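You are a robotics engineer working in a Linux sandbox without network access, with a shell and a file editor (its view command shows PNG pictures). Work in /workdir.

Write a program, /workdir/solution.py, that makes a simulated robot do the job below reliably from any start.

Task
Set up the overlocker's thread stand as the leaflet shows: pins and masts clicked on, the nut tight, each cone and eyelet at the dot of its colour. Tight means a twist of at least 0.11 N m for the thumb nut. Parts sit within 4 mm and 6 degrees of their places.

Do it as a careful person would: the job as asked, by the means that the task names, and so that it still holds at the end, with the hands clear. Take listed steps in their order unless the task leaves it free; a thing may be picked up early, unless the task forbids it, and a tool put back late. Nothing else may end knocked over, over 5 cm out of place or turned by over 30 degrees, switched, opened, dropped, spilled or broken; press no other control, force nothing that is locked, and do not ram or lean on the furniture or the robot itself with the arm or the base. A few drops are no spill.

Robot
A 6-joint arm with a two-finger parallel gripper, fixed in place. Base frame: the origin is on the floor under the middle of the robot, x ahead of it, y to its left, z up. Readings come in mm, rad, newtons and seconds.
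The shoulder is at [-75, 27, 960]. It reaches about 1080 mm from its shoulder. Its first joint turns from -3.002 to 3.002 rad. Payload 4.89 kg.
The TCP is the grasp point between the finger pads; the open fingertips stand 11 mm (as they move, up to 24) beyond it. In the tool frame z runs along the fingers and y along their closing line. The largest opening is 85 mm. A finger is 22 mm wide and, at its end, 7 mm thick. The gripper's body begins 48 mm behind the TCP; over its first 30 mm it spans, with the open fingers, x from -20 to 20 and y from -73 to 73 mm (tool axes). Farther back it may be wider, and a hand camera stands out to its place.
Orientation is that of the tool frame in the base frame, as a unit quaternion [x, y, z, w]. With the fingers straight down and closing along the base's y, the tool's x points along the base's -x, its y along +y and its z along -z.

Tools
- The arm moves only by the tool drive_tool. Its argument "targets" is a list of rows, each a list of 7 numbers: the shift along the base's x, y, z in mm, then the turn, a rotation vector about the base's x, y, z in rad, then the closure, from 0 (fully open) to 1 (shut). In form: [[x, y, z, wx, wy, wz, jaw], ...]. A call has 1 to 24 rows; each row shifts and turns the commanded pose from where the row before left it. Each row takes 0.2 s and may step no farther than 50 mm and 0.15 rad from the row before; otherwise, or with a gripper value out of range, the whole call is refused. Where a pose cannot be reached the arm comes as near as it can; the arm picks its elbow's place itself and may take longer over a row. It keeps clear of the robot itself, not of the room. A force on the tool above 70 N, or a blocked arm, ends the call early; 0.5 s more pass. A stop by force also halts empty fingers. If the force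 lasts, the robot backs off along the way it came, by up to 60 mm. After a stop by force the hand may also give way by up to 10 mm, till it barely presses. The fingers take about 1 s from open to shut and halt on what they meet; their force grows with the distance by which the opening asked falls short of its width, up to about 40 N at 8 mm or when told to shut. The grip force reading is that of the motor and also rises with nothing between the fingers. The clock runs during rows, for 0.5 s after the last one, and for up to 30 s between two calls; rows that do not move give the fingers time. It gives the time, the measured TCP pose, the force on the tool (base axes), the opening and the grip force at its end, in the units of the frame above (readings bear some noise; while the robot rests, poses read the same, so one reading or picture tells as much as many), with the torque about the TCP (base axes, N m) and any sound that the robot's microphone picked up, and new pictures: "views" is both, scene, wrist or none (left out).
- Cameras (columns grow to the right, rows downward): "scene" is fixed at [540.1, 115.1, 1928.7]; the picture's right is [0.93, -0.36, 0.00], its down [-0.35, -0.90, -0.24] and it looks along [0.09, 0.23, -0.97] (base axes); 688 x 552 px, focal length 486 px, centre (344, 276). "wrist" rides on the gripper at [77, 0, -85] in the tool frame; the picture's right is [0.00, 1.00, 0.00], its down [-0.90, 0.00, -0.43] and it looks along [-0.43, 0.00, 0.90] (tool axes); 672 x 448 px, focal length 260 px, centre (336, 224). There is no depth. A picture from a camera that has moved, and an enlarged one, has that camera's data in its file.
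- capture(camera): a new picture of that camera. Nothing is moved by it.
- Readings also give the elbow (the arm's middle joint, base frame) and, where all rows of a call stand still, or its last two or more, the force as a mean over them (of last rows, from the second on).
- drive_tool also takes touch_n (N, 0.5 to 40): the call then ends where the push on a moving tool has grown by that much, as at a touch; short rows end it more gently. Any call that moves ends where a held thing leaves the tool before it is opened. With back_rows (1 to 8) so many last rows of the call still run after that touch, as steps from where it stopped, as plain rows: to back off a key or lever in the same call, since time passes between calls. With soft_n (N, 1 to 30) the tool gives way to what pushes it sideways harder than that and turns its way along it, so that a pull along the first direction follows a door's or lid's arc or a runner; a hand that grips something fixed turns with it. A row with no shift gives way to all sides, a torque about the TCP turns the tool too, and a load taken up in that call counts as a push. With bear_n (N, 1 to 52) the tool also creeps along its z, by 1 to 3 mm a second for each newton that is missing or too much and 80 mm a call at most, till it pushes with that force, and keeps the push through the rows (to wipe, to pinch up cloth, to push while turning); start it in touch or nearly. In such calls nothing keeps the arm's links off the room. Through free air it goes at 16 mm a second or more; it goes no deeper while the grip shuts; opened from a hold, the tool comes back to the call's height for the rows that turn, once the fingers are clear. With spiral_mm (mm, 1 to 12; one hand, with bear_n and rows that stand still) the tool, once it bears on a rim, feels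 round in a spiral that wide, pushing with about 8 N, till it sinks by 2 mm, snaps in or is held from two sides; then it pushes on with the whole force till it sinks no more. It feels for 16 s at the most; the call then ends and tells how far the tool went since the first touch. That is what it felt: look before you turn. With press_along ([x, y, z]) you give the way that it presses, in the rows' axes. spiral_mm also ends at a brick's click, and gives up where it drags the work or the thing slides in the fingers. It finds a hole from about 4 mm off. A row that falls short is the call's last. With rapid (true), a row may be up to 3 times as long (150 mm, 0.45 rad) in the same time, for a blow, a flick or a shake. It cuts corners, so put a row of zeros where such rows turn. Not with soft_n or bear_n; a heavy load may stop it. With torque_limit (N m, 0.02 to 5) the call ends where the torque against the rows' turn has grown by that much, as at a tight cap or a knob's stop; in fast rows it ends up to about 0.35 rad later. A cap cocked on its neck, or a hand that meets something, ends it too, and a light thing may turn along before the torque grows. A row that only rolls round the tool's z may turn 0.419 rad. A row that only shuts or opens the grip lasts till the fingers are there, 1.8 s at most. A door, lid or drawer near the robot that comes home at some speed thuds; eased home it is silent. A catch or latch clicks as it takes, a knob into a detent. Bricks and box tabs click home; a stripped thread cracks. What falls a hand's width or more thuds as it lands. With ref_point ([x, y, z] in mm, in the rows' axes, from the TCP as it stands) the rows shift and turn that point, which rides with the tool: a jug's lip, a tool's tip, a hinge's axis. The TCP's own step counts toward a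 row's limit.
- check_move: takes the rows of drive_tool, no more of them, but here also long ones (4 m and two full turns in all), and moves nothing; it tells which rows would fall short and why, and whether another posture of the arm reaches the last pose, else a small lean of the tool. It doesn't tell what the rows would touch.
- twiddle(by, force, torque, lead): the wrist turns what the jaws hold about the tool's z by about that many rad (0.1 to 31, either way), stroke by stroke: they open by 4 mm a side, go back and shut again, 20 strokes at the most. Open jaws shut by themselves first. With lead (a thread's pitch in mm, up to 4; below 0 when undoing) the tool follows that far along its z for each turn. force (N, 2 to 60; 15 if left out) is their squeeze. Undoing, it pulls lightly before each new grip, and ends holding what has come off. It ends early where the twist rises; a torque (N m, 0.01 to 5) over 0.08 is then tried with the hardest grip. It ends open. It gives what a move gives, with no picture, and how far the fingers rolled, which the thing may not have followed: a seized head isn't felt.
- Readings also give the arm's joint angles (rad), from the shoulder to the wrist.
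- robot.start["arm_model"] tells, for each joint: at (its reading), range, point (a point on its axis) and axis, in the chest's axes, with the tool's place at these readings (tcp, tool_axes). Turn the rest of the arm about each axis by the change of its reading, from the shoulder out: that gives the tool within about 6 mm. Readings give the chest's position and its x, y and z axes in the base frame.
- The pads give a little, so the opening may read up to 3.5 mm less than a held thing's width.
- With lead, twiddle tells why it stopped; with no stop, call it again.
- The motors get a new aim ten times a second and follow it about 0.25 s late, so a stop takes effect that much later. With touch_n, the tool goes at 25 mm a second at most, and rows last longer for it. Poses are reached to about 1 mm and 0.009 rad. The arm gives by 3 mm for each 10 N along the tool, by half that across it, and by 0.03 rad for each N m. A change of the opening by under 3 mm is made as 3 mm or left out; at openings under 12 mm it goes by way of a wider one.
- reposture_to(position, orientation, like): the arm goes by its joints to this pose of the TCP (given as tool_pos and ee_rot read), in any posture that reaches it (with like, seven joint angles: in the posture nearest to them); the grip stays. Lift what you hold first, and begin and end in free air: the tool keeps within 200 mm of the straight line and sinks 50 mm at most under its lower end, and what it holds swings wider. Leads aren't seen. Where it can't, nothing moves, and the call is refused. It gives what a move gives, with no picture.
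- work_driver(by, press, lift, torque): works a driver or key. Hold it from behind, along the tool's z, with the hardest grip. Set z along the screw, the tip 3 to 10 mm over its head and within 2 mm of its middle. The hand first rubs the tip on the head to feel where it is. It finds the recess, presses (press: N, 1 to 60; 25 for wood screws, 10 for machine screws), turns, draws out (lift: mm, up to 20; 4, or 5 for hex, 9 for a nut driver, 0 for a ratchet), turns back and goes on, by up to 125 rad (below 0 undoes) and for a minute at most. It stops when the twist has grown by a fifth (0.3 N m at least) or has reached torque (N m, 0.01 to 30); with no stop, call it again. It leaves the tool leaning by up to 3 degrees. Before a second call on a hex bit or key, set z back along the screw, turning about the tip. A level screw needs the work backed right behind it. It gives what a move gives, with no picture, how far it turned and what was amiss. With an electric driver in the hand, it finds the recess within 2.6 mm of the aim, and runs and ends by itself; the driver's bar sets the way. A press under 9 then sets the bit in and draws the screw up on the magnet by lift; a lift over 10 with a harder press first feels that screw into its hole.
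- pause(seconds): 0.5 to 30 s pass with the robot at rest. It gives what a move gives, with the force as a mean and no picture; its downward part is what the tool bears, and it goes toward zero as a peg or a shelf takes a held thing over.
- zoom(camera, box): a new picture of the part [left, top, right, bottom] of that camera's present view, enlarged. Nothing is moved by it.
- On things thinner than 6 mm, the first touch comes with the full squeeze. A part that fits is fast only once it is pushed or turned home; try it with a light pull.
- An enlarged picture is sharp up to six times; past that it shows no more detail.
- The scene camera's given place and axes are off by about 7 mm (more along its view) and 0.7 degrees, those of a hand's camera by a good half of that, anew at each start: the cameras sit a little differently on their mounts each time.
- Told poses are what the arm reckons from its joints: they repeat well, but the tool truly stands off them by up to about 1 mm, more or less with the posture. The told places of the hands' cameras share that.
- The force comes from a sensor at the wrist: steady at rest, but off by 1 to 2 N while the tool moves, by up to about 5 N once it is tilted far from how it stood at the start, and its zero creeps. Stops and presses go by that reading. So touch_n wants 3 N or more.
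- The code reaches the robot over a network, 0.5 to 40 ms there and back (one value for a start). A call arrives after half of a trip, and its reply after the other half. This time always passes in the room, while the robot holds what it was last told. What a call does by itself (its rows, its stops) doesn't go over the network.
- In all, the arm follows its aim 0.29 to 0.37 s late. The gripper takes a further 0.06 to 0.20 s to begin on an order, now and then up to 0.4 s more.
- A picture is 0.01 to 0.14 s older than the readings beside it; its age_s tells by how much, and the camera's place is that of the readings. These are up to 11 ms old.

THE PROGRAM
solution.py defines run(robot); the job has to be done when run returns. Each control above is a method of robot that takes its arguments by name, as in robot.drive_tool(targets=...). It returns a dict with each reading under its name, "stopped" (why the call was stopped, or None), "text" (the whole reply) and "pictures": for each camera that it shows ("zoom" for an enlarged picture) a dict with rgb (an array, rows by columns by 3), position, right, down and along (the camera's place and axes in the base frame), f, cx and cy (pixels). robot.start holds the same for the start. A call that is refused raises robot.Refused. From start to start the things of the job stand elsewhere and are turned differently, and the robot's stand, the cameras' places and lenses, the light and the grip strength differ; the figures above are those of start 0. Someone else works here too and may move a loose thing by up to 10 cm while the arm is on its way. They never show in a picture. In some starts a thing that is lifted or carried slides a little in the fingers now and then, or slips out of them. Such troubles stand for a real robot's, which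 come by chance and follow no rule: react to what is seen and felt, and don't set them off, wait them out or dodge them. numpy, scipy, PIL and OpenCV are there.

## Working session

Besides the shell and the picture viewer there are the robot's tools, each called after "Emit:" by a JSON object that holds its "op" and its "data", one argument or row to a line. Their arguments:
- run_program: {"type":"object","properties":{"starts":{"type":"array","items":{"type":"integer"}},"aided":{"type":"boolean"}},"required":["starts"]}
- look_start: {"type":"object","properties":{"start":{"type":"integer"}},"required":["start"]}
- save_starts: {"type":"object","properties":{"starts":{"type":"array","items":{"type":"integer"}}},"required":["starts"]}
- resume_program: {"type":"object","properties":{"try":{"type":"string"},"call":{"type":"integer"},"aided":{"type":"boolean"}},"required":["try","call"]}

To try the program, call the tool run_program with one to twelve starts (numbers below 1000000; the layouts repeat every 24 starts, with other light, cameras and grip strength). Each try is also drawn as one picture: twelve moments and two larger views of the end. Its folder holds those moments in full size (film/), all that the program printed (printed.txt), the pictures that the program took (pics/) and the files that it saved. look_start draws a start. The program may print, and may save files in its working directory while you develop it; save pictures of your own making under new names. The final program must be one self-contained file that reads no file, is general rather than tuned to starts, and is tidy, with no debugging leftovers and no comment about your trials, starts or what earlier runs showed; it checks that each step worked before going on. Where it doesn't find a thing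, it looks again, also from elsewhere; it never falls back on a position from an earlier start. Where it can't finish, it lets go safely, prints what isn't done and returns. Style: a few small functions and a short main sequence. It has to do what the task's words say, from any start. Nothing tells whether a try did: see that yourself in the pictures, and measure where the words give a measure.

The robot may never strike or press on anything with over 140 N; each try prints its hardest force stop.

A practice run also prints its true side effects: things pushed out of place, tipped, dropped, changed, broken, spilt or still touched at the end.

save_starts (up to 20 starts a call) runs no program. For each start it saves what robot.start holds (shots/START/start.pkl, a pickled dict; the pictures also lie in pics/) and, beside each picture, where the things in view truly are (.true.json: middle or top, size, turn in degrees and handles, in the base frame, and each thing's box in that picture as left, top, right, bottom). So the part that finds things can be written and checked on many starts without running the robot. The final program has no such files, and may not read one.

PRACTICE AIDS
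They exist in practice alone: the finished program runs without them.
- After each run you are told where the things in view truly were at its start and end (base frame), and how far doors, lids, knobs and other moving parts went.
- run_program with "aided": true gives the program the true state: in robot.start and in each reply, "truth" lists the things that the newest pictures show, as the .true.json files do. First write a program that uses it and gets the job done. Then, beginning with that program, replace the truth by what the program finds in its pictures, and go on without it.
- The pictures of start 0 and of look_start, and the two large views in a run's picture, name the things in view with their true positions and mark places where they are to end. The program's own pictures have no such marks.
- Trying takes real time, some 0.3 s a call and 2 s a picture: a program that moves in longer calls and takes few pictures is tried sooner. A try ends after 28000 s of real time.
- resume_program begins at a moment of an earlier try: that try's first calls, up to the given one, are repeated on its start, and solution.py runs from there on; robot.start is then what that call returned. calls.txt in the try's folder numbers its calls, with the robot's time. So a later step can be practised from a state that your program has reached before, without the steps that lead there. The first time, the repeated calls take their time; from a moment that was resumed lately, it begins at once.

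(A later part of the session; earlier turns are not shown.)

Emit:
{"op": "run_program", "data": {
  "starts": [268,248,249,250,251,263,259,255]
}}

```text
start 268: the program ran to its end; ended at 1280 s after 588 calls; force stops 0; side effects: none; picture: runs/041_start268/film.png
truly, at the start (base frame, mm): thread stand base middle [659.0, 526.0, 756.0], turned -59.0 degrees; cone holder middle [766.0, 202.0, 756.0], turned 2.0 degrees; thread cone middle [366.0, 818.0, 795.0], turned 148.0 degrees; cone holder middle [937.0, 267.0, 756.0], turned 119.0 degrees; thread cone middle [430.0, 475.0, 795.0], turned 146.0 degrees; cone holder middle [605.0, 324.0, 756.0], turned -167.0 degrees; thread cone middle [443.0, 700.0, 795.0], turned 135.0 degrees; cone holder middle [795.0, 309.0, 756.0], turned 176.0 degrees; thread cone middle [286.0, 661.0, 795.0], turned -40.0 degrees; thread guide bar middle [574.0, 230.0, 746.0], turned -46.0 degrees; long mast middle [1010.0, 187.0, 752.0], turned 162.0 degrees; mast extension middle [901.0, 192.0, 796.0], turned -51.0 degrees; spool pin middle [186.0, 607.0, 748.0], turned -71.0 degrees; spool pin middle [228.0, 537.0, 748.0], turned -46.0 degrees; spool pin middle [327.0, 528.0, 748.0], turned -42.0 degrees; spool pin middle [473.0, 382.0, 749.0], turned 106.0 degrees
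truly, at the end (base frame, mm): thread stand base middle [659.0, 526.0, 756.0], turned -59.0 degrees; cone holder middle [668.0, 486.0, 780.0], turned -13.0 degrees; thread cone middle [589.0, 621.0, 807.0], turned 133.0 degrees; cone holder middle [707.0, 419.0, 780.0], turned -135.0 degrees; thread cone middle [627.0, 553.0, 807.0], turned 162.0 degrees; cone holder middle [627.0, 553.0, 780.0], turned -106.0 degrees; thread cone middle [667.0, 486.0, 807.0], turned 150.0 degrees; thread cone middle [707.0, 419.0, 807.0], turned -39.0 degrees; thread guide bar middle [697.0, 548.0, 950.0], turned -60.0 degrees; long mast middle [703.0, 552.0, 815.0], turned -149.0 degrees; mast extension middle [703.0, 552.0, 911.0], turned -60.0 degrees; thumb nut middle [703.0, 552.0, 964.0], turned 84.0 degrees
 0.0 up 1 seat True lean 20->20 q [1.06 0.93 1.14 2.42 1.58 0.01] -> [ 0.69  0.78  1.39  2.52  1.54 -0.1 ]
   confirm yellow cone 0.88 [ 0.75 -0.99] 
   grip 48.5 slip [ 1.01 -0.25  0.19] [0.25 0.04 0.14] force [-0.5, 0.1, -0.3]
   route 11 nodes of 643 least 14 lows [ 42  63  82  35  50 127]
   hold 0.95 slide -0.3 218 [0. 0.]
   base 0.97 [ 1.23  0.77 -0.08]
   touch [ 0.68  0.44 -0.31] [-0.4, 0.3, 0.3] [-0.04, -0.11, -0.03]
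   base 0.98 [0.02 0.13 0.13]
   confirm yellow cone 0.81 [-0.33  0.73] 
@call 523 clock 1149.5 real 1907 cpu 292
   examine green cone 0.96 [428.3  474.93 794.21] moved [3. 0. 0.] 
   plan green cone cost 15 w 48 askew 0.0 up 1 seat True lean 20->20 q [ 0.67  0.43  2.09  2.87  1.53 -0.11] -> [ 0.55  0.74  1.46  2.51  1.4  -0.48]
   confirm green cone 0.91 [1.04 0.95] 
   grip 47.7 slip [-0.07  0.06 -0.01] [-0.11 -0.11 -0.13] force [-0.3, -0.2, 0.0]
   route 7 nodes of 175 least 25 lows [ 44  68  96 127]
   hold 0.95 slide -0.0 215 [0. 0.]
   base 0.97 [-0.27 -0.23 -0.08]
   touch [ 0.07  0.37 -0.21] [-0.7, 0.1, -0.1] [0.05, -0.12, -0.01]
   base 0.98 [0.33 0.69 0.25]
   confirm green cone 0.81 [-1.46 -0.69] 
@call 545 clock 1188.7 real 1958 cpu 301
   examine red cone 0.95 [442.79 700.19 794.21] moved [0. 0. 0.] 
   plan red cone cost 15 w 48 askew 0.0 up 1 seat True lean 20->20 q [0.92 0.77 1.45 2.56 1.62 0.12] -> [ 0.44  0.71  1.51  2.51  1.37 -0.59]
   confirm red cone 0.90 [0.38 1.37] 
   grip 48.5 slip [-0.1  -0.38  0.09] [-0.24  0.08  0.1 ] force [-0.8, 0.1, -0.1]
   route 12 nodes of 581 least 22 lows [48 63 46 61 43 89]
   hold 0.95 slide -0.4 216 [0. 0.]
   base 0.98 [-0.14 -0.43 -0.18]
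   touch [ 0.32  1.06 -0.08] [-0.3, -0.4, 0.1] [0.04, -0.05, -0.01]
   base 0.98 [0.07 0.46 0.21]
   confirm red cone 0.86 [-0.63  0.56] 
@call 565 clock 1230.4 real 2017 cpu 312
   examine blue cone 0.96 [285.15 661.25 794.21] moved [0. 0. 0.] 
   plan blue cone cost 15 w 48 askew 0.0 up 1 seat True lean 20->20 q [1.05 0.59 1.79 2.73 1.57 0.  ] -> [ 0.32  0.7   1.52  2.48  1.34 -0.7 ]
   confirm blue cone 0.94 [0.88 1.04] 
   grip 48.1 slip [-0.27  0.43 -0.21] [ 0.21 -0.09 -0.04] force [-0.7, -0.4, -0.3]
   route 16 nodes of 1028 least 22 lows [42 52 62 41 52 64 76 89]
   hold 0.95 slide -0.4 216 [0. 0.]
   base 0.98 [-0.28  0.   -0.07]
   touch [ 0.82  0.51 -0.5 ] [-0.4, 0.1, 0.0] [0.05, -0.06, -0.04]
   base 0.98 [ 0.36  0.7  -0.  ]
   confirm blue cone 0.85 [0.14 0.56] 
The thread stand is set up.
end calls 588 real 2086 cpu 323 mem 507

start 248: the program ran to its end; ended at 1309 s after 582 calls; force stops 0; side effects: none; picture: runs/041_start248/film.png
truly, at the start (base frame, mm): thread stand base middle [558.0, -409.0, 756.0], turned -137.0 degrees; cone holder middle [307.0, -540.0, 756.0], turned 85.0 degrees; thread cone middle [946.0, -180.0, 795.0], turned -84.0 degrees; cone holder middle [340.0, -818.0, 756.0], turned -12.0 degrees; thread cone middle [685.0, -188.0, 795.0], turned -139.0 degrees; cone holder middle [435.0, -298.0, 756.0], turned 113.0 degrees; thread cone middle [864.0, -265.0, 795.0], turned -115.0 degrees; cone holder middle [460.0, -694.0, 756.0], turned -131.0 degrees; thread cone middle [824.0, -107.0, 795.0], turned 176.0 degrees; thread guide bar middle [253.0, -403.0, 746.0], turned 40.0 degrees; long mast middle [272.0, -682.0, 752.0], turned -141.0 degrees; mast extension middle [379.0, -619.0, 796.0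], turned -136.0 degrees; spool pin middle [748.0, 28.0, 748.0], turned 79.0 degrees; spool pin middle [715.0, -90.0, 748.0], turned 178.0 degrees; spool pin middle [650.0, -34.0, 748.0], turned 134.0 degrees; spool pin middle [475.0, -207.0, 749.0], turned -82.0 degrees
truly, at the end (base frame, mm): thread stand base middle [557.0, -409.0, 756.0], turned -136.0 degrees; cone holder middle [632.0, -319.0, 780.0], turned 145.0 degrees; thread cone middle [633.0, -320.0, 807.0], turned -115.0 degrees; cone holder middle [463.0, -481.0, 780.0], turned -29.0 degrees; thread cone middle [575.0, -374.0, 807.0], turned -124.0 degrees; thread cone middle [518.0, -427.0, 807.0], turned -101.0 degrees; cone holder middle [519.0, -427.0, 780.0], turned -146.0 degrees; thread cone middle [463.0, -482.0, 807.0], turned 175.0 degrees; thread guide bar middle [587.0, -441.0, 950.0], turned -136.0 degrees; long mast middle [592.0, -446.0, 815.0], turned 133.0 degrees; mast extension middle [592.0, -446.0, 911.0], turned -136.0 degrees; thumb nut middle [592.0, -446.0, 964.0], turned 13.0 degrees
   1.91  2.76  1.6   0.09]
   confirm yellow cone 0.87 [ 0.99 -0.27] 
   grip 47.5 slip [-0.36 -0.26  0.42] [-0.08 -0.09  0.16] force [-1.0, -0.7, 0.9]
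   route 15 nodes of 1354 least 15 lows [ 44  67  87  72  52  61 128 127]
   hold 0.95 slide -0.4 218 [0. 0.]
   base 0.99 [ 0.35 -0.18 -0.02]
   touch [0.48 0.07 0.02] [-0.8, 0.1, 1.3] [0.01, -0.16, 0.05]
   base 0.99 [-0.02 -0.12 -0.15]
   confirm yellow cone 0.79 [-0.44  0.61] 
@call 516 clock 1169.5 real 1948 cpu 328
   examine green cone 0.97 [ 685.38 -188.9   793.97] moved [ 0.  -1.5  0. ] 
   plan green cone cost 15 w 48 askew 0.0 up 1 seat True lean 20->20 q [-0.5   0.52  1.93  2.8   1.58  0.03] -> [-0.92  0.46  1.96  2.71  1.37 -0.61]
   confirm green cone 0.92 [ 0.7  -0.11] 
   grip 47.5 slip [-0.55 -0.21 -0.08] [-0.13 -0.12 -0.14] force [-1.4, -0.8, 0.4]
   route 9 nodes of 389 least 20 lows [ 43  34  56  76 127]
   hold 0.87 slide -0.2 217 [0. 0.]
   base 0.98 [-0.54  0.91 -0.08]
   touch [-0.21 -0.33 -0.35] [-1.4, 0.0, 0.8] [0.05, -0.22, 0.05]
   base 0.98 [ 0.2  -0.22  0.24]
   confirm green cone 0.84 [-1.85 -0.49] 
@call 536 clock 1209.2 real 2008 cpu 339
   examine red cone 0.95 [ 865.39 -266.15  793.97] moved [-1.5 -1.5  0. ] 
   plan red cone cost 16 w 48 askew 0.0 up 1 seat True lean 20->20 q [-0.47  0.87  1.25  2.47  1.59  0.05] -> [-1.06  0.45  1.98  2.67  1.33 -0.75]
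   confirm red cone 0.90 [ 0.62 -1.03] 
   grip 48.3 slip [-0.94 -0.98 -0.18] [-0.07  0.1  -0.15] force [-1.1, 0.1, 0.6]
   route 16 nodes of 1235 least 22 lows [49 37 53 36 47 56 61 96]
   hold 0.89 slide -0.6 221 [0. 0.]
   base 0.98 [-0.56  0.61 -0.19]
   touch [-0.34 -0.16 -0.39] [-1.2, -0.5, 0.6] [0.06, -0.21, 0.05]
   base 0.98 [ 0.12 -0.13  0.19]
   confirm red cone 0.89 [-0.33 -1.15] 
@call 558 clock 1256.0 real 2078 cpu 352
   examine blue cone 0.98 [ 825.46 -106.03  793.97] moved [ 0. -3.  0.] 
   plan blue cone cost 16 w 48 askew 0.0 up 1 seat True lean 20->20 q [-0.32  0.72  1.54  2.62  1.55 -0.05] -> [-1.2   0.45  1.96  2.62  1.3  -0.89]
   confirm blue cone 0.94 [0.21 0.19] 
   grip 47.5 slip [ 0.23 -0.42  0.02] [ 0.01  0.14 -0.16] force [-1.3, -0.2, 0.6]
   route 19 nodes of 1582 least 20 lows [ 44  58  38  50  60  38  46  53  59 127]
   hold 0.91 slide -0.6 216 [0. 0.]
   base 0.98 [-0.33  0.42 -0.07]
   touch [ 0.52 -0.51 -0.52] [-1.8, -0.2, 1.1] [0.06, -0.21, 0.05]
   base 0.98 [ 0.14 -0.01  0.03]
   confirm blue cone 0.83 [-0.7  -0.74] 
The thread stand is set up.
end calls 582 real 2144 cpu 365 mem 531

start 249: the program ran to its end; ended at 1245 s after 578 calls; force stops 0; side effects: none; picture: runs/041_start249/film.png
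truly, at the start (base frame, mm): thread stand base middle [681.0, 585.0, 756.0], turned -131.0 degrees; cone holder middle [764.0, 271.0, 756.0], turned -118.0 degrees; thread cone middle [506.0, 809.0, 795.0], turned 83.0 degrees; cone holder middle [795.0, -17.0, 756.0], turned -147.0 degrees; thread cone middle [392.0, 590.0, 795.0], turned 35.0 degrees; cone holder middle [1023.0, 91.0, 756.0], turned 103.0 degrees; thread cone middle [540.0, 678.0, 795.0], turned -49.0 degrees; cone holder middle [652.0, 334.0, 756.0], turned -143.0 degrees; thread cone middle [352.0, 768.0, 795.0], turned -167.0 degrees; thread guide bar middle [817.0, 387.0, 746.0], turned 143.0 degrees; long mast middle [846.0, 189.0, 752.0], turned -180.0 degrees; mast extension middle [948.0, 153.0, 796.0], turned -57.0 degrees; spool pin middle [274.0, 583.0, 748.0], turned -124.0 degrees; spool pin middle [351.0, 502.0, 748.0], turned 110.0 degrees; spool pin middle [404.0, 438.0, 749.0], turned -149.0 degrees; spool pin middle [554.0, 313.0, 749.0], turned 60.0 degrees
truly, at the end (base frame, mm): thread stand base middle [674.0, 584.0, 756.0], turned -132.0 degrees; thread cone middle [743.0, 678.0, 807.0], turned 10.0 degrees; thread cone middle [690.0, 621.0, 807.0], turned -23.0 degrees; cone holder middle [586.0, 506.0, 780.0], turned 136.0 degrees; thread cone middle [639.0, 563.0, 807.0], turned -106.0 degrees; thread cone middle [586.0, 505.0, 807.0], turned 121.0 degrees; thread guide bar middle [707.0, 555.0, 950.0], turned -132.0 degrees; long mast middle [712.0, 550.0, 815.0], turned -42.0 degrees; mast extension middle [712.0, 550.0, 911.0], turned -42.0 degrees; thumb nut middle [712.0, 550.0, 964.0], turned -180.0 degrees
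w 48 askew 0.0 up 1 seat True lean 30->30 q [ 0.9   1.01  1.07  2.6   1.5  -0.13] -> [0.75 1.29 0.42 2.03 1.99 0.89]
   confirm yellow cone 0.92 [1.1  0.17] 
   grip 47.9 slip [-0.64  0.41 -0.04] [-0.02 -0.17  0.26] force [-0.2, -0.8, 0.2]
   route 12 nodes of 624 least 16 lows [ 43  48  56  68  81 130]
   hold 0.91 slide -0.7 227 [0. 0.]
   base 0.99 [-1.13 -0.56 -0.5 ]
   touch [ 0.56  0.02 -0.43] [-0.2, -1.2, 0.1] [0.17, -0.12, 0.11]
   base 0.98 [0.67 0.06 0.54]
   confirm yellow cone 0.96 [ 1.12 -0.46] 
@call 516 clock 1109.6 real 1842 cpu 255
   examine green cone 0.96 [392.13 589.51 795.41] moved [1.5 0.  0. ] 
   plan green cone cost 16 w 48 askew 0.0 up 1 seat True lean 20->20 q [0.87 0.56 1.85 2.76 1.6  0.08] -> [0.7  1.02 0.88 2.12 1.84 0.88]
   confirm green cone 0.92 [ 0.84 -0.3 ] 
   grip 47.6 slip [-0.54 -0.47 -0.02] [ 0.11 -0.16  0.15] force [0.2, -0.8, -0.2]
   route 14 nodes of 749 least 23 lows [42 54 36 52 37 54 95]
   hold 0.91 slide -0.4 215 [0. 0.]
   base 0.97 [-0.36  0.06 -0.29]
   touch [-0.03  0.44 -0.7 ] [0.2, -1.3, 0.1] [0.18, -0.04, 0.06]
   base 0.98 [ 1.05 -0.08  0.42]
   confirm green cone 0.83 [-1.06 -0.04] 
@call 537 clock 1156.8 real 1904 cpu 265
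   examine red cone 0.94 [539.34 677.48 795.41] moved [0. 0. 0.] 
   plan red cone cost 16 w 48 askew 0.0 up 1 seat True lean 20->20 q [0.79 0.83 1.33 2.51 1.57 0.01] -> [0.69 0.83 1.26 2.31 1.84 0.86]
   confirm red cone 0.90 [ 0.94 -0.53] 
   grip 47.9 slip [-0.15 -0.2   0.28] [ 0.04 -0.17 -0.12] force [-0.4, -1.1, -0.1]
   route 6 nodes of 122 least 25 lows [ 41  71 107]
   hold 0.90 slide -0.2 214 [0. 0.]
   base 0.98 [-0.69  0.5  -0.24]
   touch [ 0.67 -0.06  0.19] [-0.5, -0.9, -0.7] [0.12, -0.16, 0.06]
   base 0.98 [ 0.37 -0.16  0.2 ]
   confirm red cone 0.86 [ 0.7  -0.29] 
@call 557 clock 1198.1 real 1955 cpu 275
   examine blue cone 0.97 [353.07 767.13 795.41] moved [1.5 0.  0. ] 
   plan blue cone cost 16 w 48 askew 0.0 up 1 seat True lean 20->20 q [ 1.04  0.81  1.36  2.53  1.57 -0.  ] -> [0.67 0.67 1.56 2.46 1.84 0.85]
   confirm blue cone 0.94 [1.02 0.35] 
   grip 47.3 slip [ 0.16 -0.55 -0.32] [-0.1  -0.   -0.06] force [-0.2, -0.4, 0.0]
   route 12 nodes of 555 least 25 lows [43 57 39 55 70 87]
   hold 0.87 slide -0.3 211 [0. 0.]
   base 0.98 [-0.34  0.3  -0.02]
   touch [ 0.03  0.02 -0.18] [-0.2, -1.2, 0.3] [0.16, -0.09, 0.05]
   base 0.98 [-0.17 -0.27 -0.02]
   confirm blue cone 0.89 [ 0.97 -0.79] 
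The thread stand is set up.
end calls 578 real 2024 cpu 285 mem 491

start 250: the program ran to its end; ended at 1154 s after 537 calls; force stops 0; side effects: none; picture: runs/041_start250/film.png
truly, at the start (base frame, mm): thread stand base middle [492.0, 541.0, 756.0], turned 34.0 degrees; cone holder middle [849.0, 57.0, 756.0], turned -28.0 degrees; thread cone middle [307.0, 811.0, 795.0], turned 34.0 degrees; cone holder middle [763.0, 139.0, 756.0], turned 38.0 degrees; thread cone middle [319.0, 643.0, 795.0], turned 40.0 degrees; cone holder middle [533.0, 307.0, 756.0], turned -42.0 degrees; thread cone middle [485.0, 770.0, 795.0], turned -103.0 degrees; cone holder middle [920.0, 292.0, 756.0], turned 50.0 degrees; thread cone middle [164.0, 710.0, 795.0], turned -39.0 degrees; thread guide bar middle [659.0, 268.0, 746.0], turned 41.0 degrees; long mast middle [835.0, 234.0, 752.0], turned 108.0 degrees; mast extension middle [728.0, 233.0, 796.0], turned -30.0 degrees; spool pin middle [99.0, 652.0, 748.0], turned -149.0 degrees; spool pin middle [163.0, 555.0, 748.0], turned -110.0 degrees; spool pin middle [241.0, 563.0, 749.0], turned 51.0 degrees; spool pin middle [293.0, 444.0, 748.0], turned -120.0 degrees
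truly, at the end (base frame, mm): thread stand base middle [492.0, 541.0, 756.0], turned 34.0 degrees; cone holder middle [467.0, 509.0, 780.0], turned 7.0 degrees; thread cone middle [401.0, 467.0, 807.0], turned 68.0 degrees; cone holder middle [596.0, 596.0, 780.0], turned 73.0 degrees; thread cone middle [467.0, 509.0, 807.0], turned 74.0 degrees; cone holder middle [532.0, 553.0, 780.0], turned -23.0 degrees; thread cone middle [531.0, 553.0, 807.0], turned -24.0 degrees; cone holder middle [402.0, 466.0, 780.0], turned 71.0 degrees; thread cone middle [595.0, 596.0, 807.0], turned -5.0 degrees; thread guide bar middle [468.0, 578.0, 950.0], turned 34.0 degrees; long mast middle [464.0, 584.0, 815.0], turned -146.0 degrees; mast extension middle [464.0, 584.0, 911.0], turned 34.0 degrees; thumb nut middle [464.0, 584.0, 964.0], turned -18.0 degrees
 -> [ 0.57  0.81  1.26  2.15  1.23 -1.32]
   confirm blue cone 0.94 [-0.03  0.23] 
   grip 48.0 slip [ 0.17 -0.86 -0.03] [-0.19  0.13 -0.08] force [0.1, -0.5, 1.8]
   route 24 nodes of 2284 least 22 lows [43 48 53 60 36 44 54 64 44 57 63 95]
   hold 0.90 slide -0.2 225 [0. 0.]
   base 0.98 [-0.28 -1.13  0.26]
   touch [0.32 0.69 0.04] [0.8, -0.3, 1.5] [-0.03, 0.05, 0.02]
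   base 0.98 [ 0.33  0.84 -0.19]
   confirm blue cone 0.89 [-1.17 -0.36] 
@call 475 clock 1002.8 real 1681 cpu 241
   examine red cone 0.97 [484.21 771.48 795.32] moved [ 0.  -1.5  0. ] 
   plan red cone cost 17 w 48 askew 0.0 up 1 seat True lean 20->20 q [0.98 0.99 0.99 2.25 1.8  0.68] -> [ 0.57  0.63  1.62  2.42  1.27 -1.04]
   confirm red cone 0.90 [-1.49  0.68] 
   grip 48.0 slip [-0.04  0.26  0.67] [-0.02 -0.22 -0.18] force [-0.2, -1.1, 2.1]
   route 17 nodes of 1429 least 19 lows [ 43  47  88  98 142 153 165 146 127]
   hold 0.86 slide 0.0 227 [0. 0.]
   base 0.96 [-0.43 -0.53  0.09]
   touch [-0.05  0.03  0.04] [0.1, -0.6, 2.2] [0.01, 0.02, 0.02]
   base 0.97 [-0.06  0.29 -0.17]
   confirm red cone 0.87 [-1.13  0.52] 
@call 496 clock 1053.8 real 1746 cpu 256
   examine green cone 0.98 [317.93 642.92 795.32] moved [0. 0. 0.] 
   plan green cone cost 16 w 48 askew 0.0 up 1 seat True lean 20->20 q [ 0.99  0.58  1.81  2.74  1.55 -0.06] -> [ 0.57  0.49  1.87  2.53  1.27 -1.04]
   confirm green cone 0.93 [-0.69  0.38] 
   grip 47.6 slip [ 0.24 -0.85  0.27] [-0.06  0.15 -0.03] force [-0.1, -1.2, 2.3]
   route 16 nodes of 1054 least 21 lows [49 49 61 41 55 70 87 95]
   hold 0.87 slide -0.3 225 [0. 0.]
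   base 0.98 [-0.04 -0.18  0.13]
   touch [ 0.54  0.09 -0.18] [0.0, -0.5, 1.6] [-0.02, 0.01, 0.01]
   base 0.98 [ 0.27  0.29 -0.14]
   confirm green cone 0.87 [-0.04  0.24] 
@call 516 clock 1100.4 real 1804 cpu 269
   examine yellow cone 0.95 [306.37 810.43 795.32] moved [ 1.5 -1.5  0. ] 
   plan yellow cone cost 16 w 48 askew 0.0 up 1 seat True lean 20->20 q [1.12 0.87 1.25 2.47 1.6  0.07] -> [ 0.57  0.35  2.09  2.62  1.27 -1.04]
   confirm yellow cone 0.88 [-1.64 -0.12] 
   grip 48.0 slip [ 0.41 -0.04 -0.03] [-0.01 -0.04 -0.47] force [-0.2, -0.9, 1.8]
   route 18 nodes of 1602 least 20 lows [49 65 47 60 39 48 55 92 95]
   hold 0.90 slide -0.1 221 [0. 0.]
   base 0.98 [-0.17  0.12  0.04]
   touch [-0.03  0.35 -0.22] [-0.2, -0.8, 1.5] [0.04, 0.0, 0.0]
   base 0.98 [-0.05 -0.01  0.01]
   confirm yellow cone 0.85 [-0.69  0.88] 
The thread stand is set up.
end calls 537 real 1866 cpu 282 mem 519

start 251: the program ran to its end; ended at 1611 s after 709 calls; force stops 0; side effects: none; picture: runs/041_start251/film.png
truly, at the start (base frame, mm): thread stand base middle [659.0, 328.0, 756.0], turned -42.0 degrees; cone holder middle [644.0, 130.0, 756.0], turned 63.0 degrees; thread cone middle [501.0, 741.0, 795.0], turned -52.0 degrees; cone holder middle [770.0, -53.0, 756.0], turned -71.0 degrees; thread cone middle [451.0, 536.0, 795.0], turned 25.0 degrees; cone holder middle [1042.0, 174.0, 756.0], turned 109.0 degrees; thread cone middle [591.0, 656.0, 795.0], turned 105.0 degrees; cone holder middle [746.0, 433.0, 756.0], turned -37.0 degrees; thread cone middle [412.0, 625.0, 795.0], turned 134.0 degrees; thread guide bar middle [850.0, -3.0, 746.0], turned 136.0 degrees; long mast middle [902.0, 186.0, 752.0], turned -39.0 degrees; mast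 extension middle [889.0, 111.0, 796.0], turned -9.0 degrees; spool pin middle [333.0, 520.0, 748.0], turned -107.0 degrees; spool pin middle [250.0, 494.0, 749.0], turned 168.0 degrees; spool pin middle [375.0, 397.0, 749.0], turned -15.0 degrees; spool pin middle [495.0, 251.0, 749.0], turned -64.0 degrees
truly, at the end (base frame, mm): thread stand base middle [659.0, 328.0, 756.0], turned -42.0 degrees; thread cone middle [564.0, 398.0, 807.0], turned -76.0 degrees; thread cone middle [622.0, 345.0, 807.0], turned 1.0 degrees; thread cone middle [680.0, 292.0, 807.0], turned 78.0 degrees; thread cone middle [737.0, 241.0, 807.0], turned 84.0 degrees; thread guide bar middle [688.0, 360.0, 950.0], turned -42.0 degrees; long mast middle [693.0, 366.0, 815.0], turned -132.0 degrees; mast extension middle [693.0, 366.0, 911.0], turned 48.0 degrees; thumb nut middle [693.0, 366.0, 964.0], turned 152.0 degrees
  base 0.98 [ 0.04  0.17 -0.05]
   confirm red cone 0.80 [-0.99 -0.89] 
@call 649 clock 1489.5 real 2459 cpu 421
   examine green cone 0.95 [450.   536.29 795.8 ] moved [0. 0. 0.] 
   plan green cone cost 15 w 48 askew 0.0 up 1 seat True lean 20->20 q [ 0.73  0.53  1.91  2.78  1.55 -0.05] -> [0.35 0.5  1.91 2.76 1.58 0.03]
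   confirm green cone 0.91 [0.58 0.65] 
   grip 47.2 slip [-0.46 -0.23  0.49] [ 0.11 -0.02 -0.2 ] force [-0.2, 0.1, -0.4]
   route 11 nodes of 732 least 20 lows [ 47  33  51  67  82 128]
   hold 0.91 slide -7.6 198 [0. 0.]
   base 0.98 [0.26 0.07 0.06]
   touch [ 0.3  -0.01 -0.57] [0.4, 0.0, -1.1] [0.04, -0.08, -0.01]
   base 0.98 [ 0.12  0.05 -0.07]
   confirm green cone 0.83 [0.66 0.21] 
@call 669 clock 1530.3 real 2508 cpu 431
   examine yellow cone 0.83 [499.96 740.49 795.8 ] moved [-1.5  0.   0. ] 
   plan yellow cone cost 15 w 48 askew 0.0 up 1 seat True lean 20->20 q [0.89 0.91 1.18 2.43 1.61 0.1 ] -> [0.48 0.48 1.95 2.77 1.63 0.15]
   confirm yellow cone 0.87 [-0.01  0.15] 
   grip 48.0 slip [-0.24 -0.88 -0.01] [ 0.2  -0.23 -0.21] force [0.9, 0.5, -0.7]
   route 15 nodes of 1235 least 25 lows [ 48  38  57  40  52  60  64 127]
   ! 679 drive_tool stopped in row 6: the held thing left the tool; the commanded pose is now the measured one None
Setback: the arm stopped short (stopped in row 6: the held thing left the tool; the commanded pose is now the measured one).
   last: clock: 1554.1 | tool_pos: [448.4, 599.5, 882.3] | ee_rot: [-0.304, 0.937, 0.059, 0.164] | ft_force: [0.6, 0.3, -0.2] | ft_torque: [-0.02, 0.1, -0.03] | gripper_width: 10.4 | gripper_force: 1.0 | joint angles: [0.827, 0.553, 0.0, 1.698, 2.595, 1.628, 0.19] | elbow: [205.9, 169.0, 1322.2] | joints allow a turn about th
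   found yellow cone 0.83 [465.68 696.08 795.8 ] 0 
@call 687 clock 1562.1 real 2549 cpu 443
   examine yellow cone 0.90 [465.68 699.08 795.8 ] moved [0. 3. 0.] 
   plan yellow cone cost 15 w 48 askew 0.0 up 1 seat True lean 20->20 q [0.89 0.79 1.41 2.55 1.61 0.1 ] -> [0.48 0.48 1.95 2.77 1.63 0.15]
   confirm yellow cone 0.86 [1.33 1.62] 
   grip 48.0 slip [-0.75 -0.07 -0.41] [0.02 0.04 0.17] force [0.3, 0.5, -1.0]
   route 14 nodes of 1086 least 20 lows [44 33 52 35 48 57 94]
   hold 0.93 slide -0.7 202 [0. 0.]
   base 0.97 [-0.01  0.21  0.01]
   touch [ 0.72  0.67 -0.68] [0.6, 0.1, -0.9] [0.04, 0.01, -0.02]
   base 0.97 [-0.16 -0.08  0.03]
   confirm yellow cone 0.83 [0.82 0.88] 
The thread stand is set up.
end calls 709 real 2607 cpu 453 mem 520

start 263: the program ran to its end; ended at 1297 s after 586 calls; force stops 0; side effects: none; picture: runs/041_start263/film.png
truly, at the start (base frame, mm): thread stand base middle [708.0, 431.0, 756.0], turned 133.0 degrees; cone holder middle [708.0, 220.0, 756.0], turned -153.0 degrees; thread cone middle [382.0, 805.0, 795.0], turned 15.0 degrees; cone holder middle [677.0, 128.0, 756.0], turned -97.0 degrees; thread cone middle [422.0, 531.0, 795.0], turned 157.0 degrees; cone holder middle [1029.0, 68.0, 756.0], turned -132.0 degrees; thread cone middle [453.0, 723.0, 795.0], turned 152.0 degrees; cone holder middle [985.0, 279.0, 756.0], turned -148.0 degrees; thread cone middle [353.0, 634.0, 795.0], turned -111.0 degrees; thread guide bar middle [527.0, 356.0, 746.0], turned 139.0 degrees; long mast middle [847.0, 197.0, 752.0], turned 16.0 degrees; mast extension middle [962.0, 140.0, 796.0], turned -51.0 degrees; spool pin middle [253.0, 790.0, 748.0], turned 153.0 degrees; spool pin middle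 [259.0, 594.0, 748.0], turned -102.0 degrees; spool pin middle [304.0, 509.0, 748.0], turned 82.0 degrees; spool pin middle [359.0, 446.0, 748.0], turned 179.0 degrees
truly, at the end (base frame, mm): thread stand base middle [708.0, 431.0, 756.0], turned 133.0 degrees; cone holder middle [745.0, 411.0, 780.0], turned -155.0 degrees; thread cone middle [797.0, 353.0, 807.0], turned -152.0 degrees; cone holder middle [798.0, 354.0, 780.0], turned -84.0 degrees; thread cone middle [745.0, 409.0, 807.0], turned 5.0 degrees; cone holder middle [638.0, 525.0, 780.0], turned -119.0 degrees; thread cone middle [691.0, 466.0, 807.0], turned -16.0 degrees; cone holder middle [692.0, 468.0, 780.0], turned -165.0 degrees; thread cone middle [638.0, 524.0, 807.0], turned 83.0 degrees; thread guide bar middle [676.0, 401.0, 950.0], turned 133.0 degrees; long mast middle [671.0, 396.0, 815.0], turned -137.0 degrees; mast extension middle [671.0, 396.0, 911.0], turned -47.0 degrees; thumb nut middle [671.0, 396.0, 964.0], turned 147.0 degrees
8  2.43  1.57 -0.01] -> [0.36 1.11 0.59 1.48 1.84 2.26]
   confirm yellow cone 0.87 [ 0.5  -0.43] 
   grip 47.4 slip [0.07 0.58 0.36] [ 0.04  0.21 -0.01] force [-0.7, -0.3, 0.9]
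   route 16 nodes of 578 least 22 lows [48 47 49 54 62 39 51 67]
   hold 0.88 slide -0.1 215 [0. 0.]
   base 0.99 [ 0.37  1.68 -0.4 ]
   touch [ 0.48 -0.26 -0.1 ] [0.0, 1.6, -0.1] [-0.2, -0.07, 0.06]
   base 0.98 [-0.94 -0.22  0.2 ]
   confirm yellow cone 0.91 [-1.61 -0.59] 
@call 519 clock 1123.4 real 1850 cpu 262
   examine green cone 0.97 [422.79 531.29 795.63] moved [-4.5  0.   0. ] 
   plan green cone cost 19 w 48 askew 0.0 up 1 seat True lean 25->25 q [ 0.76  0.5   2.02  2.96  1.56 -0.02] -> [0.47 1.13 0.56 1.37 1.88 2.39]
   confirm green cone 0.93 [0.81 0.13] 
   grip 48.1 slip [ 0.08  0.22 -0.67] [ 0.23  0.48 -0.11] force [-1.1, -0.4, 2.1]
   route 15 nodes of 379 least 25 lows [ 49  43  43  50  59  71  87 107]
   hold 0.92 slide -0.3 219 [0. 0.]
   base 0.97 [ 0.99 -0.67  0.02]
   touch [-0.27 -0.54  0.06] [0.2, 1.5, -0.6] [-0.17, -0.03, 0.07]
   base 0.98 [-0.67 -0.5   0.09]
   confirm green cone 0.93 [-1.16 -1.89] 
   base in [0.49]
@call 540 clock 1179.3 real 1921 cpu 278
   examine red cone 0.95 [454.34 721.7  795.63] moved [-4.5  0.   0. ] 
   plan red cone cost 21 w 48 askew 0.0 up 1 seat True lean 20->20 q [0.92 0.82 1.35 2.52 1.62 0.13] -> [0.52 1.06 0.66 1.42 1.73 2.67]
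   confirm red cone 0.90 [0.5 0.8] 
   grip 47.4 slip [-0.33 -0.1   0.16] [ 0.25 -0.25  0.31] force [-1.3, -0.1, 1.2]
   route 14 nodes of 456 least 23 lows [42 38 41 50 60 42 63]
   hold 0.88 slide -0.3 216 [0. 0.]
   base 0.98 [ 0.43 -0.04  0.03]
   touch [-0.16  0.05 -0.23] [0.4, 1.6, -0.4] [-0.18, 0.02, 0.06]
   base 0.97 [-0.37 -0.25 -0.01]
   confirm red cone 0.91 [-0.93 -1.47] 
@call 561 clock 1239.3 real 2010 cpu 292
   examine blue cone 0.97 [352.42 634.36 795.63] moved [0. 0. 0.] 
   plan blue cone cost 17 w 48 askew 0.0 up 1 seat True lean 20->20 q [ 0.93  0.59  1.8   2.73  1.53 -0.11] -> [0.63 1.02 0.74 1.49 1.78 2.53]
   confirm blue cone 0.94 [0.53 0.03] 
   grip 47.7 slip [-0.08  0.24  0.16] [-0.16  0.01 -0.48] force [-1.1, 0.2, 0.9]
   route 17 nodes of 744 least 25 lows [ 44  40  41  46  55  63  42  57 107]
   hold 0.88 slide -0.4 214 [0. 0.]
   base 0.98 [ 0.06  0.22 -0.  ]
   touch [-0.03  0.17 -0.06] [-0.3, 1.4, -1.0] [-0.2, -0.08, 0.09]
   base 0.98 [-0.01 -0.11 -0.03]
   confirm blue cone 0.82 [-0.12 -0.64] 
The thread stand is set up.
end calls 586 real 2089 cpu 303 mem 503

start 259: the program ran to its end; ended at 1477 s after 638 calls; force stops 0; side effects: none; picture: runs/041_start259/film.png
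truly, at the start (base frame, mm): thread stand base middle [543.0, -268.0, 756.0], turned 43.0 degrees; cone holder middle [551.0, -601.0, 756.0], turned -180.0 degrees; thread cone middle [1003.0, -236.0, 795.0], turned 101.0 degrees; cone holder middle [472.0, -648.0, 756.0], turned 100.0 degrees; thread cone middle [740.0, -77.0, 795.0], turned -134.0 degrees; cone holder middle [790.0, -424.0, 756.0], turned 46.0 degrees; thread cone middle [873.0, -323.0, 795.0], turned -149.0 degrees; cone holder middle [594.0, -471.0, 756.0], turned 149.0 degrees; thread cone middle [862.0, -136.0, 795.0], turned 44.0 degrees; thread guide bar middle [262.0, -507.0, 746.0], turned 34.0 degrees; long mast middle [367.0, -714.0, 752.0], turned -3.0 degrees; mast extension middle [358.0, -596.0, 796.0], turned -141.0 degrees; spool pin middle [843.0, -2.0, 748.0], turned 32.0 degrees; spool pin middle [759.0, 26.0, 773.0], turned -101.0 degrees; spool pin middle [677.0, -51.0, 748.0], turned -158.0 degrees; spool pin middle [542.0, -41.0, 745.0], turned 158.0 degrees
truly, at the end (base frame, mm): thread stand base middle [543.0, -268.0, 756.0], turned 43.0 degrees; cone holder middle [638.0, -197.0, 780.0], turned -135.0 degrees; thread cone middle [467.0, -357.0, 807.0], turned 103.0 degrees; thread cone middle [524.0, -304.0, 807.0], turned -16.0 degrees; cone holder middle [581.0, -250.0, 780.0], turned 88.0 degrees; thread cone middle [581.0, -251.0, 807.0], turned -16.0 degrees; thread cone middle [638.0, -196.0, 807.0], turned 174.0 degrees; thread guide bar middle [513.0, -236.0, 950.0], turned 43.0 degrees; long mast middle [508.0, -230.0, 815.0], turned 133.0 degrees; mast extension middle [508.0, -230.0, 911.0], turned -137.0 degrees; thumb nut middle [508.0, -230.0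, 964.0], turned 45.0 degrees
 1217.9] | joints allow a turn about 
   look round [ 543.63 -266.94  756.25] call 583
   base in []
      sighting yellow [ 653.63 -361.94  868.25] 0.11
      fit yellow cone 0.37 [ 630.31 -366.58  874.48]
      sighting yellow [ 738.63 -436.94  772.25] 0.11
      fit yellow cone 0.41 [ 663.95 -345.88  862.92]
      sighting yellow [ 708.63 -411.94  804.25] 0.11
      fit yellow cone 0.45 [ 633.34 -368.66  880.97]
      sighting yellow [ 683.63 -386.94  836.25] 0.11
      fit yellow cone 0.45 [ 633.95 -371.65  882.06]
      on seat blue cone [0.9  0.81 0.81 0.9 ]
      on seat red cone [0.85 0.88 0.88 0.94 0.83]
      on seat green cone [0.88 0.84 0.95 0.9  0.86]
      on seat thumb nut [0.86]
      on seat cone holder []
   found yellow cone 0.80 [ 706.44 -429.32  766.59] 97 
@call 590 clock 1348.2 real 2183 cpu 363
   look round [ 706.44 -429.32  766.59] call 600
   base in [0.45]
   base in []
      sighting yellow [ 711.44 -429.32  772.25] 0.56
      fit yellow cone 0.82 [ 760.91 -430.65  775.49]
   sought yellow cone 0.82 [ 706.69 -430.65  767.87] slant 98 
   settled [ 706.69 -430.65  766.59] slant 97 astray False seat False 
      on seat blue cone [0.9  0.92]
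      on seat red cone [0.85 0.89 0.83]
      on seat green cone [0.84 0.89 0.86]
      on seat thumb nut []
      on seat cone holder []
   examine yellow cone 0.90 [ 706.69 -430.65  766.59] moved [0. 0. 0.] 
   plan yellow cone cost 295 w 48 askew 0.0 up 1 seat False lean 27->70 q [-0.92  0.8   1.66  2.74  1.2  -0.88] -> [-1.07  1.03  1.03  1.1   0.64  0.51]
   confirm yellow cone 0.89 [0.09 0.04] 
   grip 47.7 slip [-0.27  0.36 -0.5 ] [-0.15  0.1   0.  ] force [2.5, -1.2, -0.5]
   route 10 nodes of 117 least 20 lows [20 22 33 38 42]
   down [-0.6   0.01 -0.43]
@call 614 clock 1419.4 real 2255 cpu 380
   examine yellow cone 0.92 [ 663.59 -408.21  795.  ] moved [1.5 0.  0. ] 
   plan yellow cone cost 19 w 48 askew 0.0 up 1 seat True lean 25->25 q [-0.86  0.63  1.75  2.75  1.33 -0.56] -> [-1.07  0.47  1.75  1.83  1.35 -2.65]
   confirm yellow cone 0.89 [ 0.48 -0.88] 
   grip 47.1 slip [-0.59  0.1  -0.24] [0.14 0.05 0.08] force [2.9, -0.5, -0.2]
   route 10 nodes of 270 least 25 lows [ 49  48  59  78 108]
   hold 0.85 slide -0.0 216 [0. 0.]
   base 0.97 [-0.6   0.15  0.09]
   touch [ 0.8   0.01 -0.25] [3.0, -3.6, -0.6] [0.54, 0.39, 0.26]
   base 0.96 [ 0.1   0.26 -0.02]
   confirm yellow cone 0.94 [ 1.26 -0.72] 
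   base in []
The thread stand is set up.
end calls 638 real 2319 cpu 391 mem 533

start 255: the program ran to its end; ended at 1265 s after 581 calls; force stops 0; side effects: none; picture: runs/041_start255/film.png
truly, at the start (base frame, mm): thread stand base middle [710.0, 600.0, 756.0], turned 53.0 degrees; cone holder middle [802.0, 438.0, 756.0], turned -8.0 degrees; thread cone middle [340.0, 833.0, 795.0], turned -52.0 degrees; cone holder middle [765.0, 83.0, 756.0], turned 46.0 degrees; thread cone middle [469.0, 597.0, 795.0], turned -158.0 degrees; cone holder middle [793.0, 313.0, 756.0], turned 122.0 degrees; thread cone middle [595.0, 712.0, 795.0], turned -149.0 degrees; cone holder middle [823.0, -42.0, 756.0], turned 171.0 degrees; thread cone middle [422.0, 764.0, 795.0], turned -124.0 degrees; thread guide bar middle [652.0, 253.0, 746.0], turned -19.0 degrees; long mast middle [986.0, 216.0, 752.0], turned -121.0 degrees; mast extension middle [871.0, 120.0, 796.0], turned -33.0 degrees; spool pin middle [197.0, 669.0, 748.0], turned 120.0 degrees; spool pin middle [331.0, 687.0, 748.0], turned -84.0 degrees; spool pin middle [417.0, 437.0, 748.0], turned 110.0 degrees; spool pin middle [506.0, 373.0, 749.0], turned -100.0 degrees
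truly, at the end (base frame, mm): thread stand base middle [673.0, 577.0, 756.0], turned 56.0 degrees; cone holder middle [618.0, 473.0, 780.0], turned 3.0 degrees; thread cone middle [619.0, 473.0, 807.0], turned 4.0 degrees; cone holder middle [663.0, 537.0, 780.0], turned 71.0 degrees; thread cone middle [663.0, 537.0, 807.0], turned -87.0 degrees; thread cone middle [707.0, 600.0, 807.0], turned -64.0 degrees; cone holder middle [751.0, 665.0, 780.0], turned -134.0 degrees; thread cone middle [751.0, 665.0, 807.0], turned -83.0 degrees; thread guide bar middle [637.0, 601.0, 950.0], turned 56.0 degrees; long mast middle [631.0, 605.0, 815.0], turned 55.0 degrees; mast extension middle [631.0, 605.0, 911.0], turned 56.0 degrees; thumb nut middle [631.0, 605.0, 964.0], turned -102.0 degrees
lip [ 0.84 -0.07 -0.34] [-0.3  -0.01 -0.07] force [-1.7, 1.7, 0.9]
   route 26 nodes of 1577 least 18 lows [ 44  44  44  45  47  51  57  65 106 116  95 101 101]
   hold 0.89 slide -0.4 221 [0. 0.]
   base 0.99 [0.   0.02 0.26]
   touch [ 0.06  0.42 -0.46] [-2.5, 1.3, 0.3] [-0.13, -0.3, -0.15]
   base 0.98 [-0.06  0.18 -0.25]
   confirm blue cone 0.96 [ 0.8  -1.14] 
@call 513 clock 1100.5 real 1824 cpu 269
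   base in []
   examine red cone 0.84 [596.37 711.88 794.61] moved [ 1.5 -1.5  0. ] 
   plan red cone cost 16 w 48 askew 0.0 up 1 seat True lean 20->20 q [0.8  0.98 1.03 2.35 1.66 0.26] -> [ 0.5   1.06  0.76  1.84  1.22 -1.51]
   confirm red cone 0.90 [0.07 0.24] 
   grip 48.4 slip [-0.08 -0.59  0.48] [ 0.02  0.11 -0.22] force [-0.3, 1.0, 0.9]
   route 26 nodes of 936 least 21 lows [ 40  72 136 142 110  55  35  49  65  85  95  95  95]
   hold 0.95 slide 0.1 212 [0. 0.]
   base 0.97 [ 0.04 -0.16 -0.01]
   touch [-0.08  0.19 -0.21] [-1.4, 0.6, 0.2] [0.01, -0.22, -0.05]
   base 0.98 [-0.23  0.43 -0.03]
   confirm red cone 0.93 [0.17 0.19] 
@call 535 clock 1152.3 real 1889 cpu 281
   examine green cone 0.97 [469.16 596.3  794.61] moved [0. 0. 0.] 
   plan green cone cost 16 w 48 askew 0.0 up 1 seat True lean 20->20 q [0.79 0.64 1.71 2.69 1.57 0.  ] -> [ 0.45  0.85  1.15  2.01  1.22 -1.56]
   confirm green cone 0.92 [ 0.51 -0.23] 
   base in [0.49]
   grip 48.1 slip [ 0.1  -0.17  0.08] [-0.05  0.28  0.04] force [-1.2, 1.1, 0.4]
   route 17 nodes of 1212 least 19 lows [ 43  48  55  33  46  60  76  95 127]
   hold 0.92 slide -0.1 211 [0. 0.]
   base 0.98 [ 0.4  -0.21 -0.05]
   touch [-0.1   0.07  0.2 ] [-1.8, 0.4, 0.6] [-0.03, -0.17, -0.06]
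   base 0.98 [ 0.13  0.03 -0.04]
   confirm green cone 0.85 [ 0.55 -0.  ] 
@call 557 clock 1203.4 real 1958 cpu 297
   examine yellow cone 0.95 [337.52 831.66 794.61] moved [  3.  -10.5   0. ] 
   plan yellow cone cost 16 w 48 askew 0.0 up 1 seat True lean 20->20 q [1.1  0.94 1.11 2.4  1.59 0.05] -> [ 0.4   0.69  1.45  2.12  1.22 -1.62]
   confirm yellow cone 0.87 [-1.07  0.19] 
   base in [0.49]
   grip 47.5 slip [ 0.15 -0.31  0.48] [-0.28 -0.09 -0.25] force [-0.8, 1.2, 0.9]
   route 24 nodes of 1799 least 23 lows [42 46 51 58 65 41 49 58 35 46 57 96]
   hold 0.94 slide 0.0 207 [0. 0.]
   base 0.98 [0.15 0.05 0.02]
   touch [-0.07  0.44  0.33] [-2.0, -0.3, 0.6] [0.03, -0.27, -0.09]
   base 0.98 [-0.49 -0.01 -0.01]
   confirm yellow cone 0.83 [ 0.66 -0.5 ] 
The thread stand is set up.
end calls 581 real 2051 cpu 314 mem 528
```

```bash
cd /workdir; mkdir -p bak/src_041 && cp src/*.py bak/src_041/; grep -n "Setback\|Traceback\|Error\|   ! " runs/041_*/printed.txt | cut -c1-200; for d in runs/041_*; do echo $d; grep "roll " $d/printed.txt | tail -2 | cut -c1-120; done
```

```text
runs/041_start248/printed.txt:35:   ! 60 drive_tool stopped in row 16: the held thing left the tool; the commanded pose is now the measured one None
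runs/041_start248/printed.txt:36:Setback: the arm stopped short (stopped in row 16: the held thing left the tool; the commanded pose is now the measured one).
runs/041_start249/printed.txt:210:Setback: the guide bar is not where it should be.
runs/041_start251/printed.txt:113:Setback: the spool pin does not sit in the hand as it should.
runs/041_start251/printed.txt:155:Setback: the cone holder is not where it should be.
runs/041_start251/printed.txt:312:   ! 573 drive_tool stopped in row 14: the held thing left the tool; the commanded pose is now the measured one None
runs/041_start251/printed.txt:313:Setback: the arm stopped short (stopped in row 14: the held thing left the tool; the commanded pose is now the measured one).
runs/041_start251/printed.txt:378:   ! 679 drive_tool stopped in row 6: the held thing left the tool; the commanded pose is now the measured one None
runs/041_start251/printed.txt:379:Setback: the arm stopped short (stopped in row 6: the held thing left the tool; the commanded pose is now the measured one).
runs/041_start259/printed.txt:277:   ! 509 drive_tool stopped in row 17: the held thing left the tool; the commanded pose is now the measured one None
runs/041_start259/printed.txt:278:Setback: the arm stopped short (stopped in row 17: the held thing left the tool; the commanded pose is now the measured one).
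runs/041_start259/printed.txt:287:   ! 527 drive_tool stopped in row 8: the held thing left the tool; the commanded pose is now the measured one None
runs/041_start259/printed.txt:288:Setback: the arm stopped short (stopped in row 8: the held thing left the tool; the commanded pose is now the measured one).
runs/041_start259/printed.txt:323:   ! 569 drive_tool stopped in row 24: the held thing left the tool; the commanded pose is now the measured one None
runs/041_start259/printed.txt:324:Setback: the arm stopped short (stopped in row 24: the held thing left the tool; the commanded pose is now the measured one).
runs/041_start248
      roll 0.12 z 983.9 twist 0.18 [-2.0, 2.4, 16.3] 24.7 
      roll 0.18 z 983.6 twist 0.23 [-1.6, 2.5, 15.4] 25.1 
runs/041_start249
      roll -0.46 z 979.7 twist 0.09 [-3.4, -0.8, 16.6] 25.5 
      roll -0.40 z 978.9 twist 0.21 [-1.0, -1.1, 13.3] 25.5 
runs/041_start250
      roll -0.04 z 986.3 twist 0.18 [-0.6, -1.1, 17.5] 25.6 
      roll 0.01 z 986.3 twist 0.20 [0.4, -1.4, 17.3] 25.6 
runs/041_start251
      roll -0.06 z 980.7 twist 0.09 [-0.7, -1.0, 14.4] 25.6 
      roll -0.01 z 980.2 twist 0.30 [-0.2, -1.4, 13.9] 26.0 
runs/041_start255
      roll -0.42 z 984.9 twist 0.18 [-2.1, -0.5, 14.7] 25.2 
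      roll -0.36 z 984.8 twist 0.20 [-2.3, -0.8, 16.6] 25.2 
runs/041_start259
      roll -1.04 z 986.9 twist 0.16 [-0.8, 0.9, 13.7] 26.0 
      roll -0.99 z 986.7 twist 0.23 [-1.7, 0.8, 16.1] 25.7 
runs/041_start263
      roll -0.08 z 986.3 twist 0.19 [-5.3, 1.0, 15.9] 25.5 
      roll -0.02 z 986.2 twist 0.25 [-4.8, 1.3, 15.6] 25.5 
runs/041_start268
      roll -0.59 z 986.0 twist 0.19 [-0.6, -0.4, 15.6] 25.6 
      roll -0.54 z 986.0 twist 0.24 [-0.5, -0.6, 16.8] 25.6 
```

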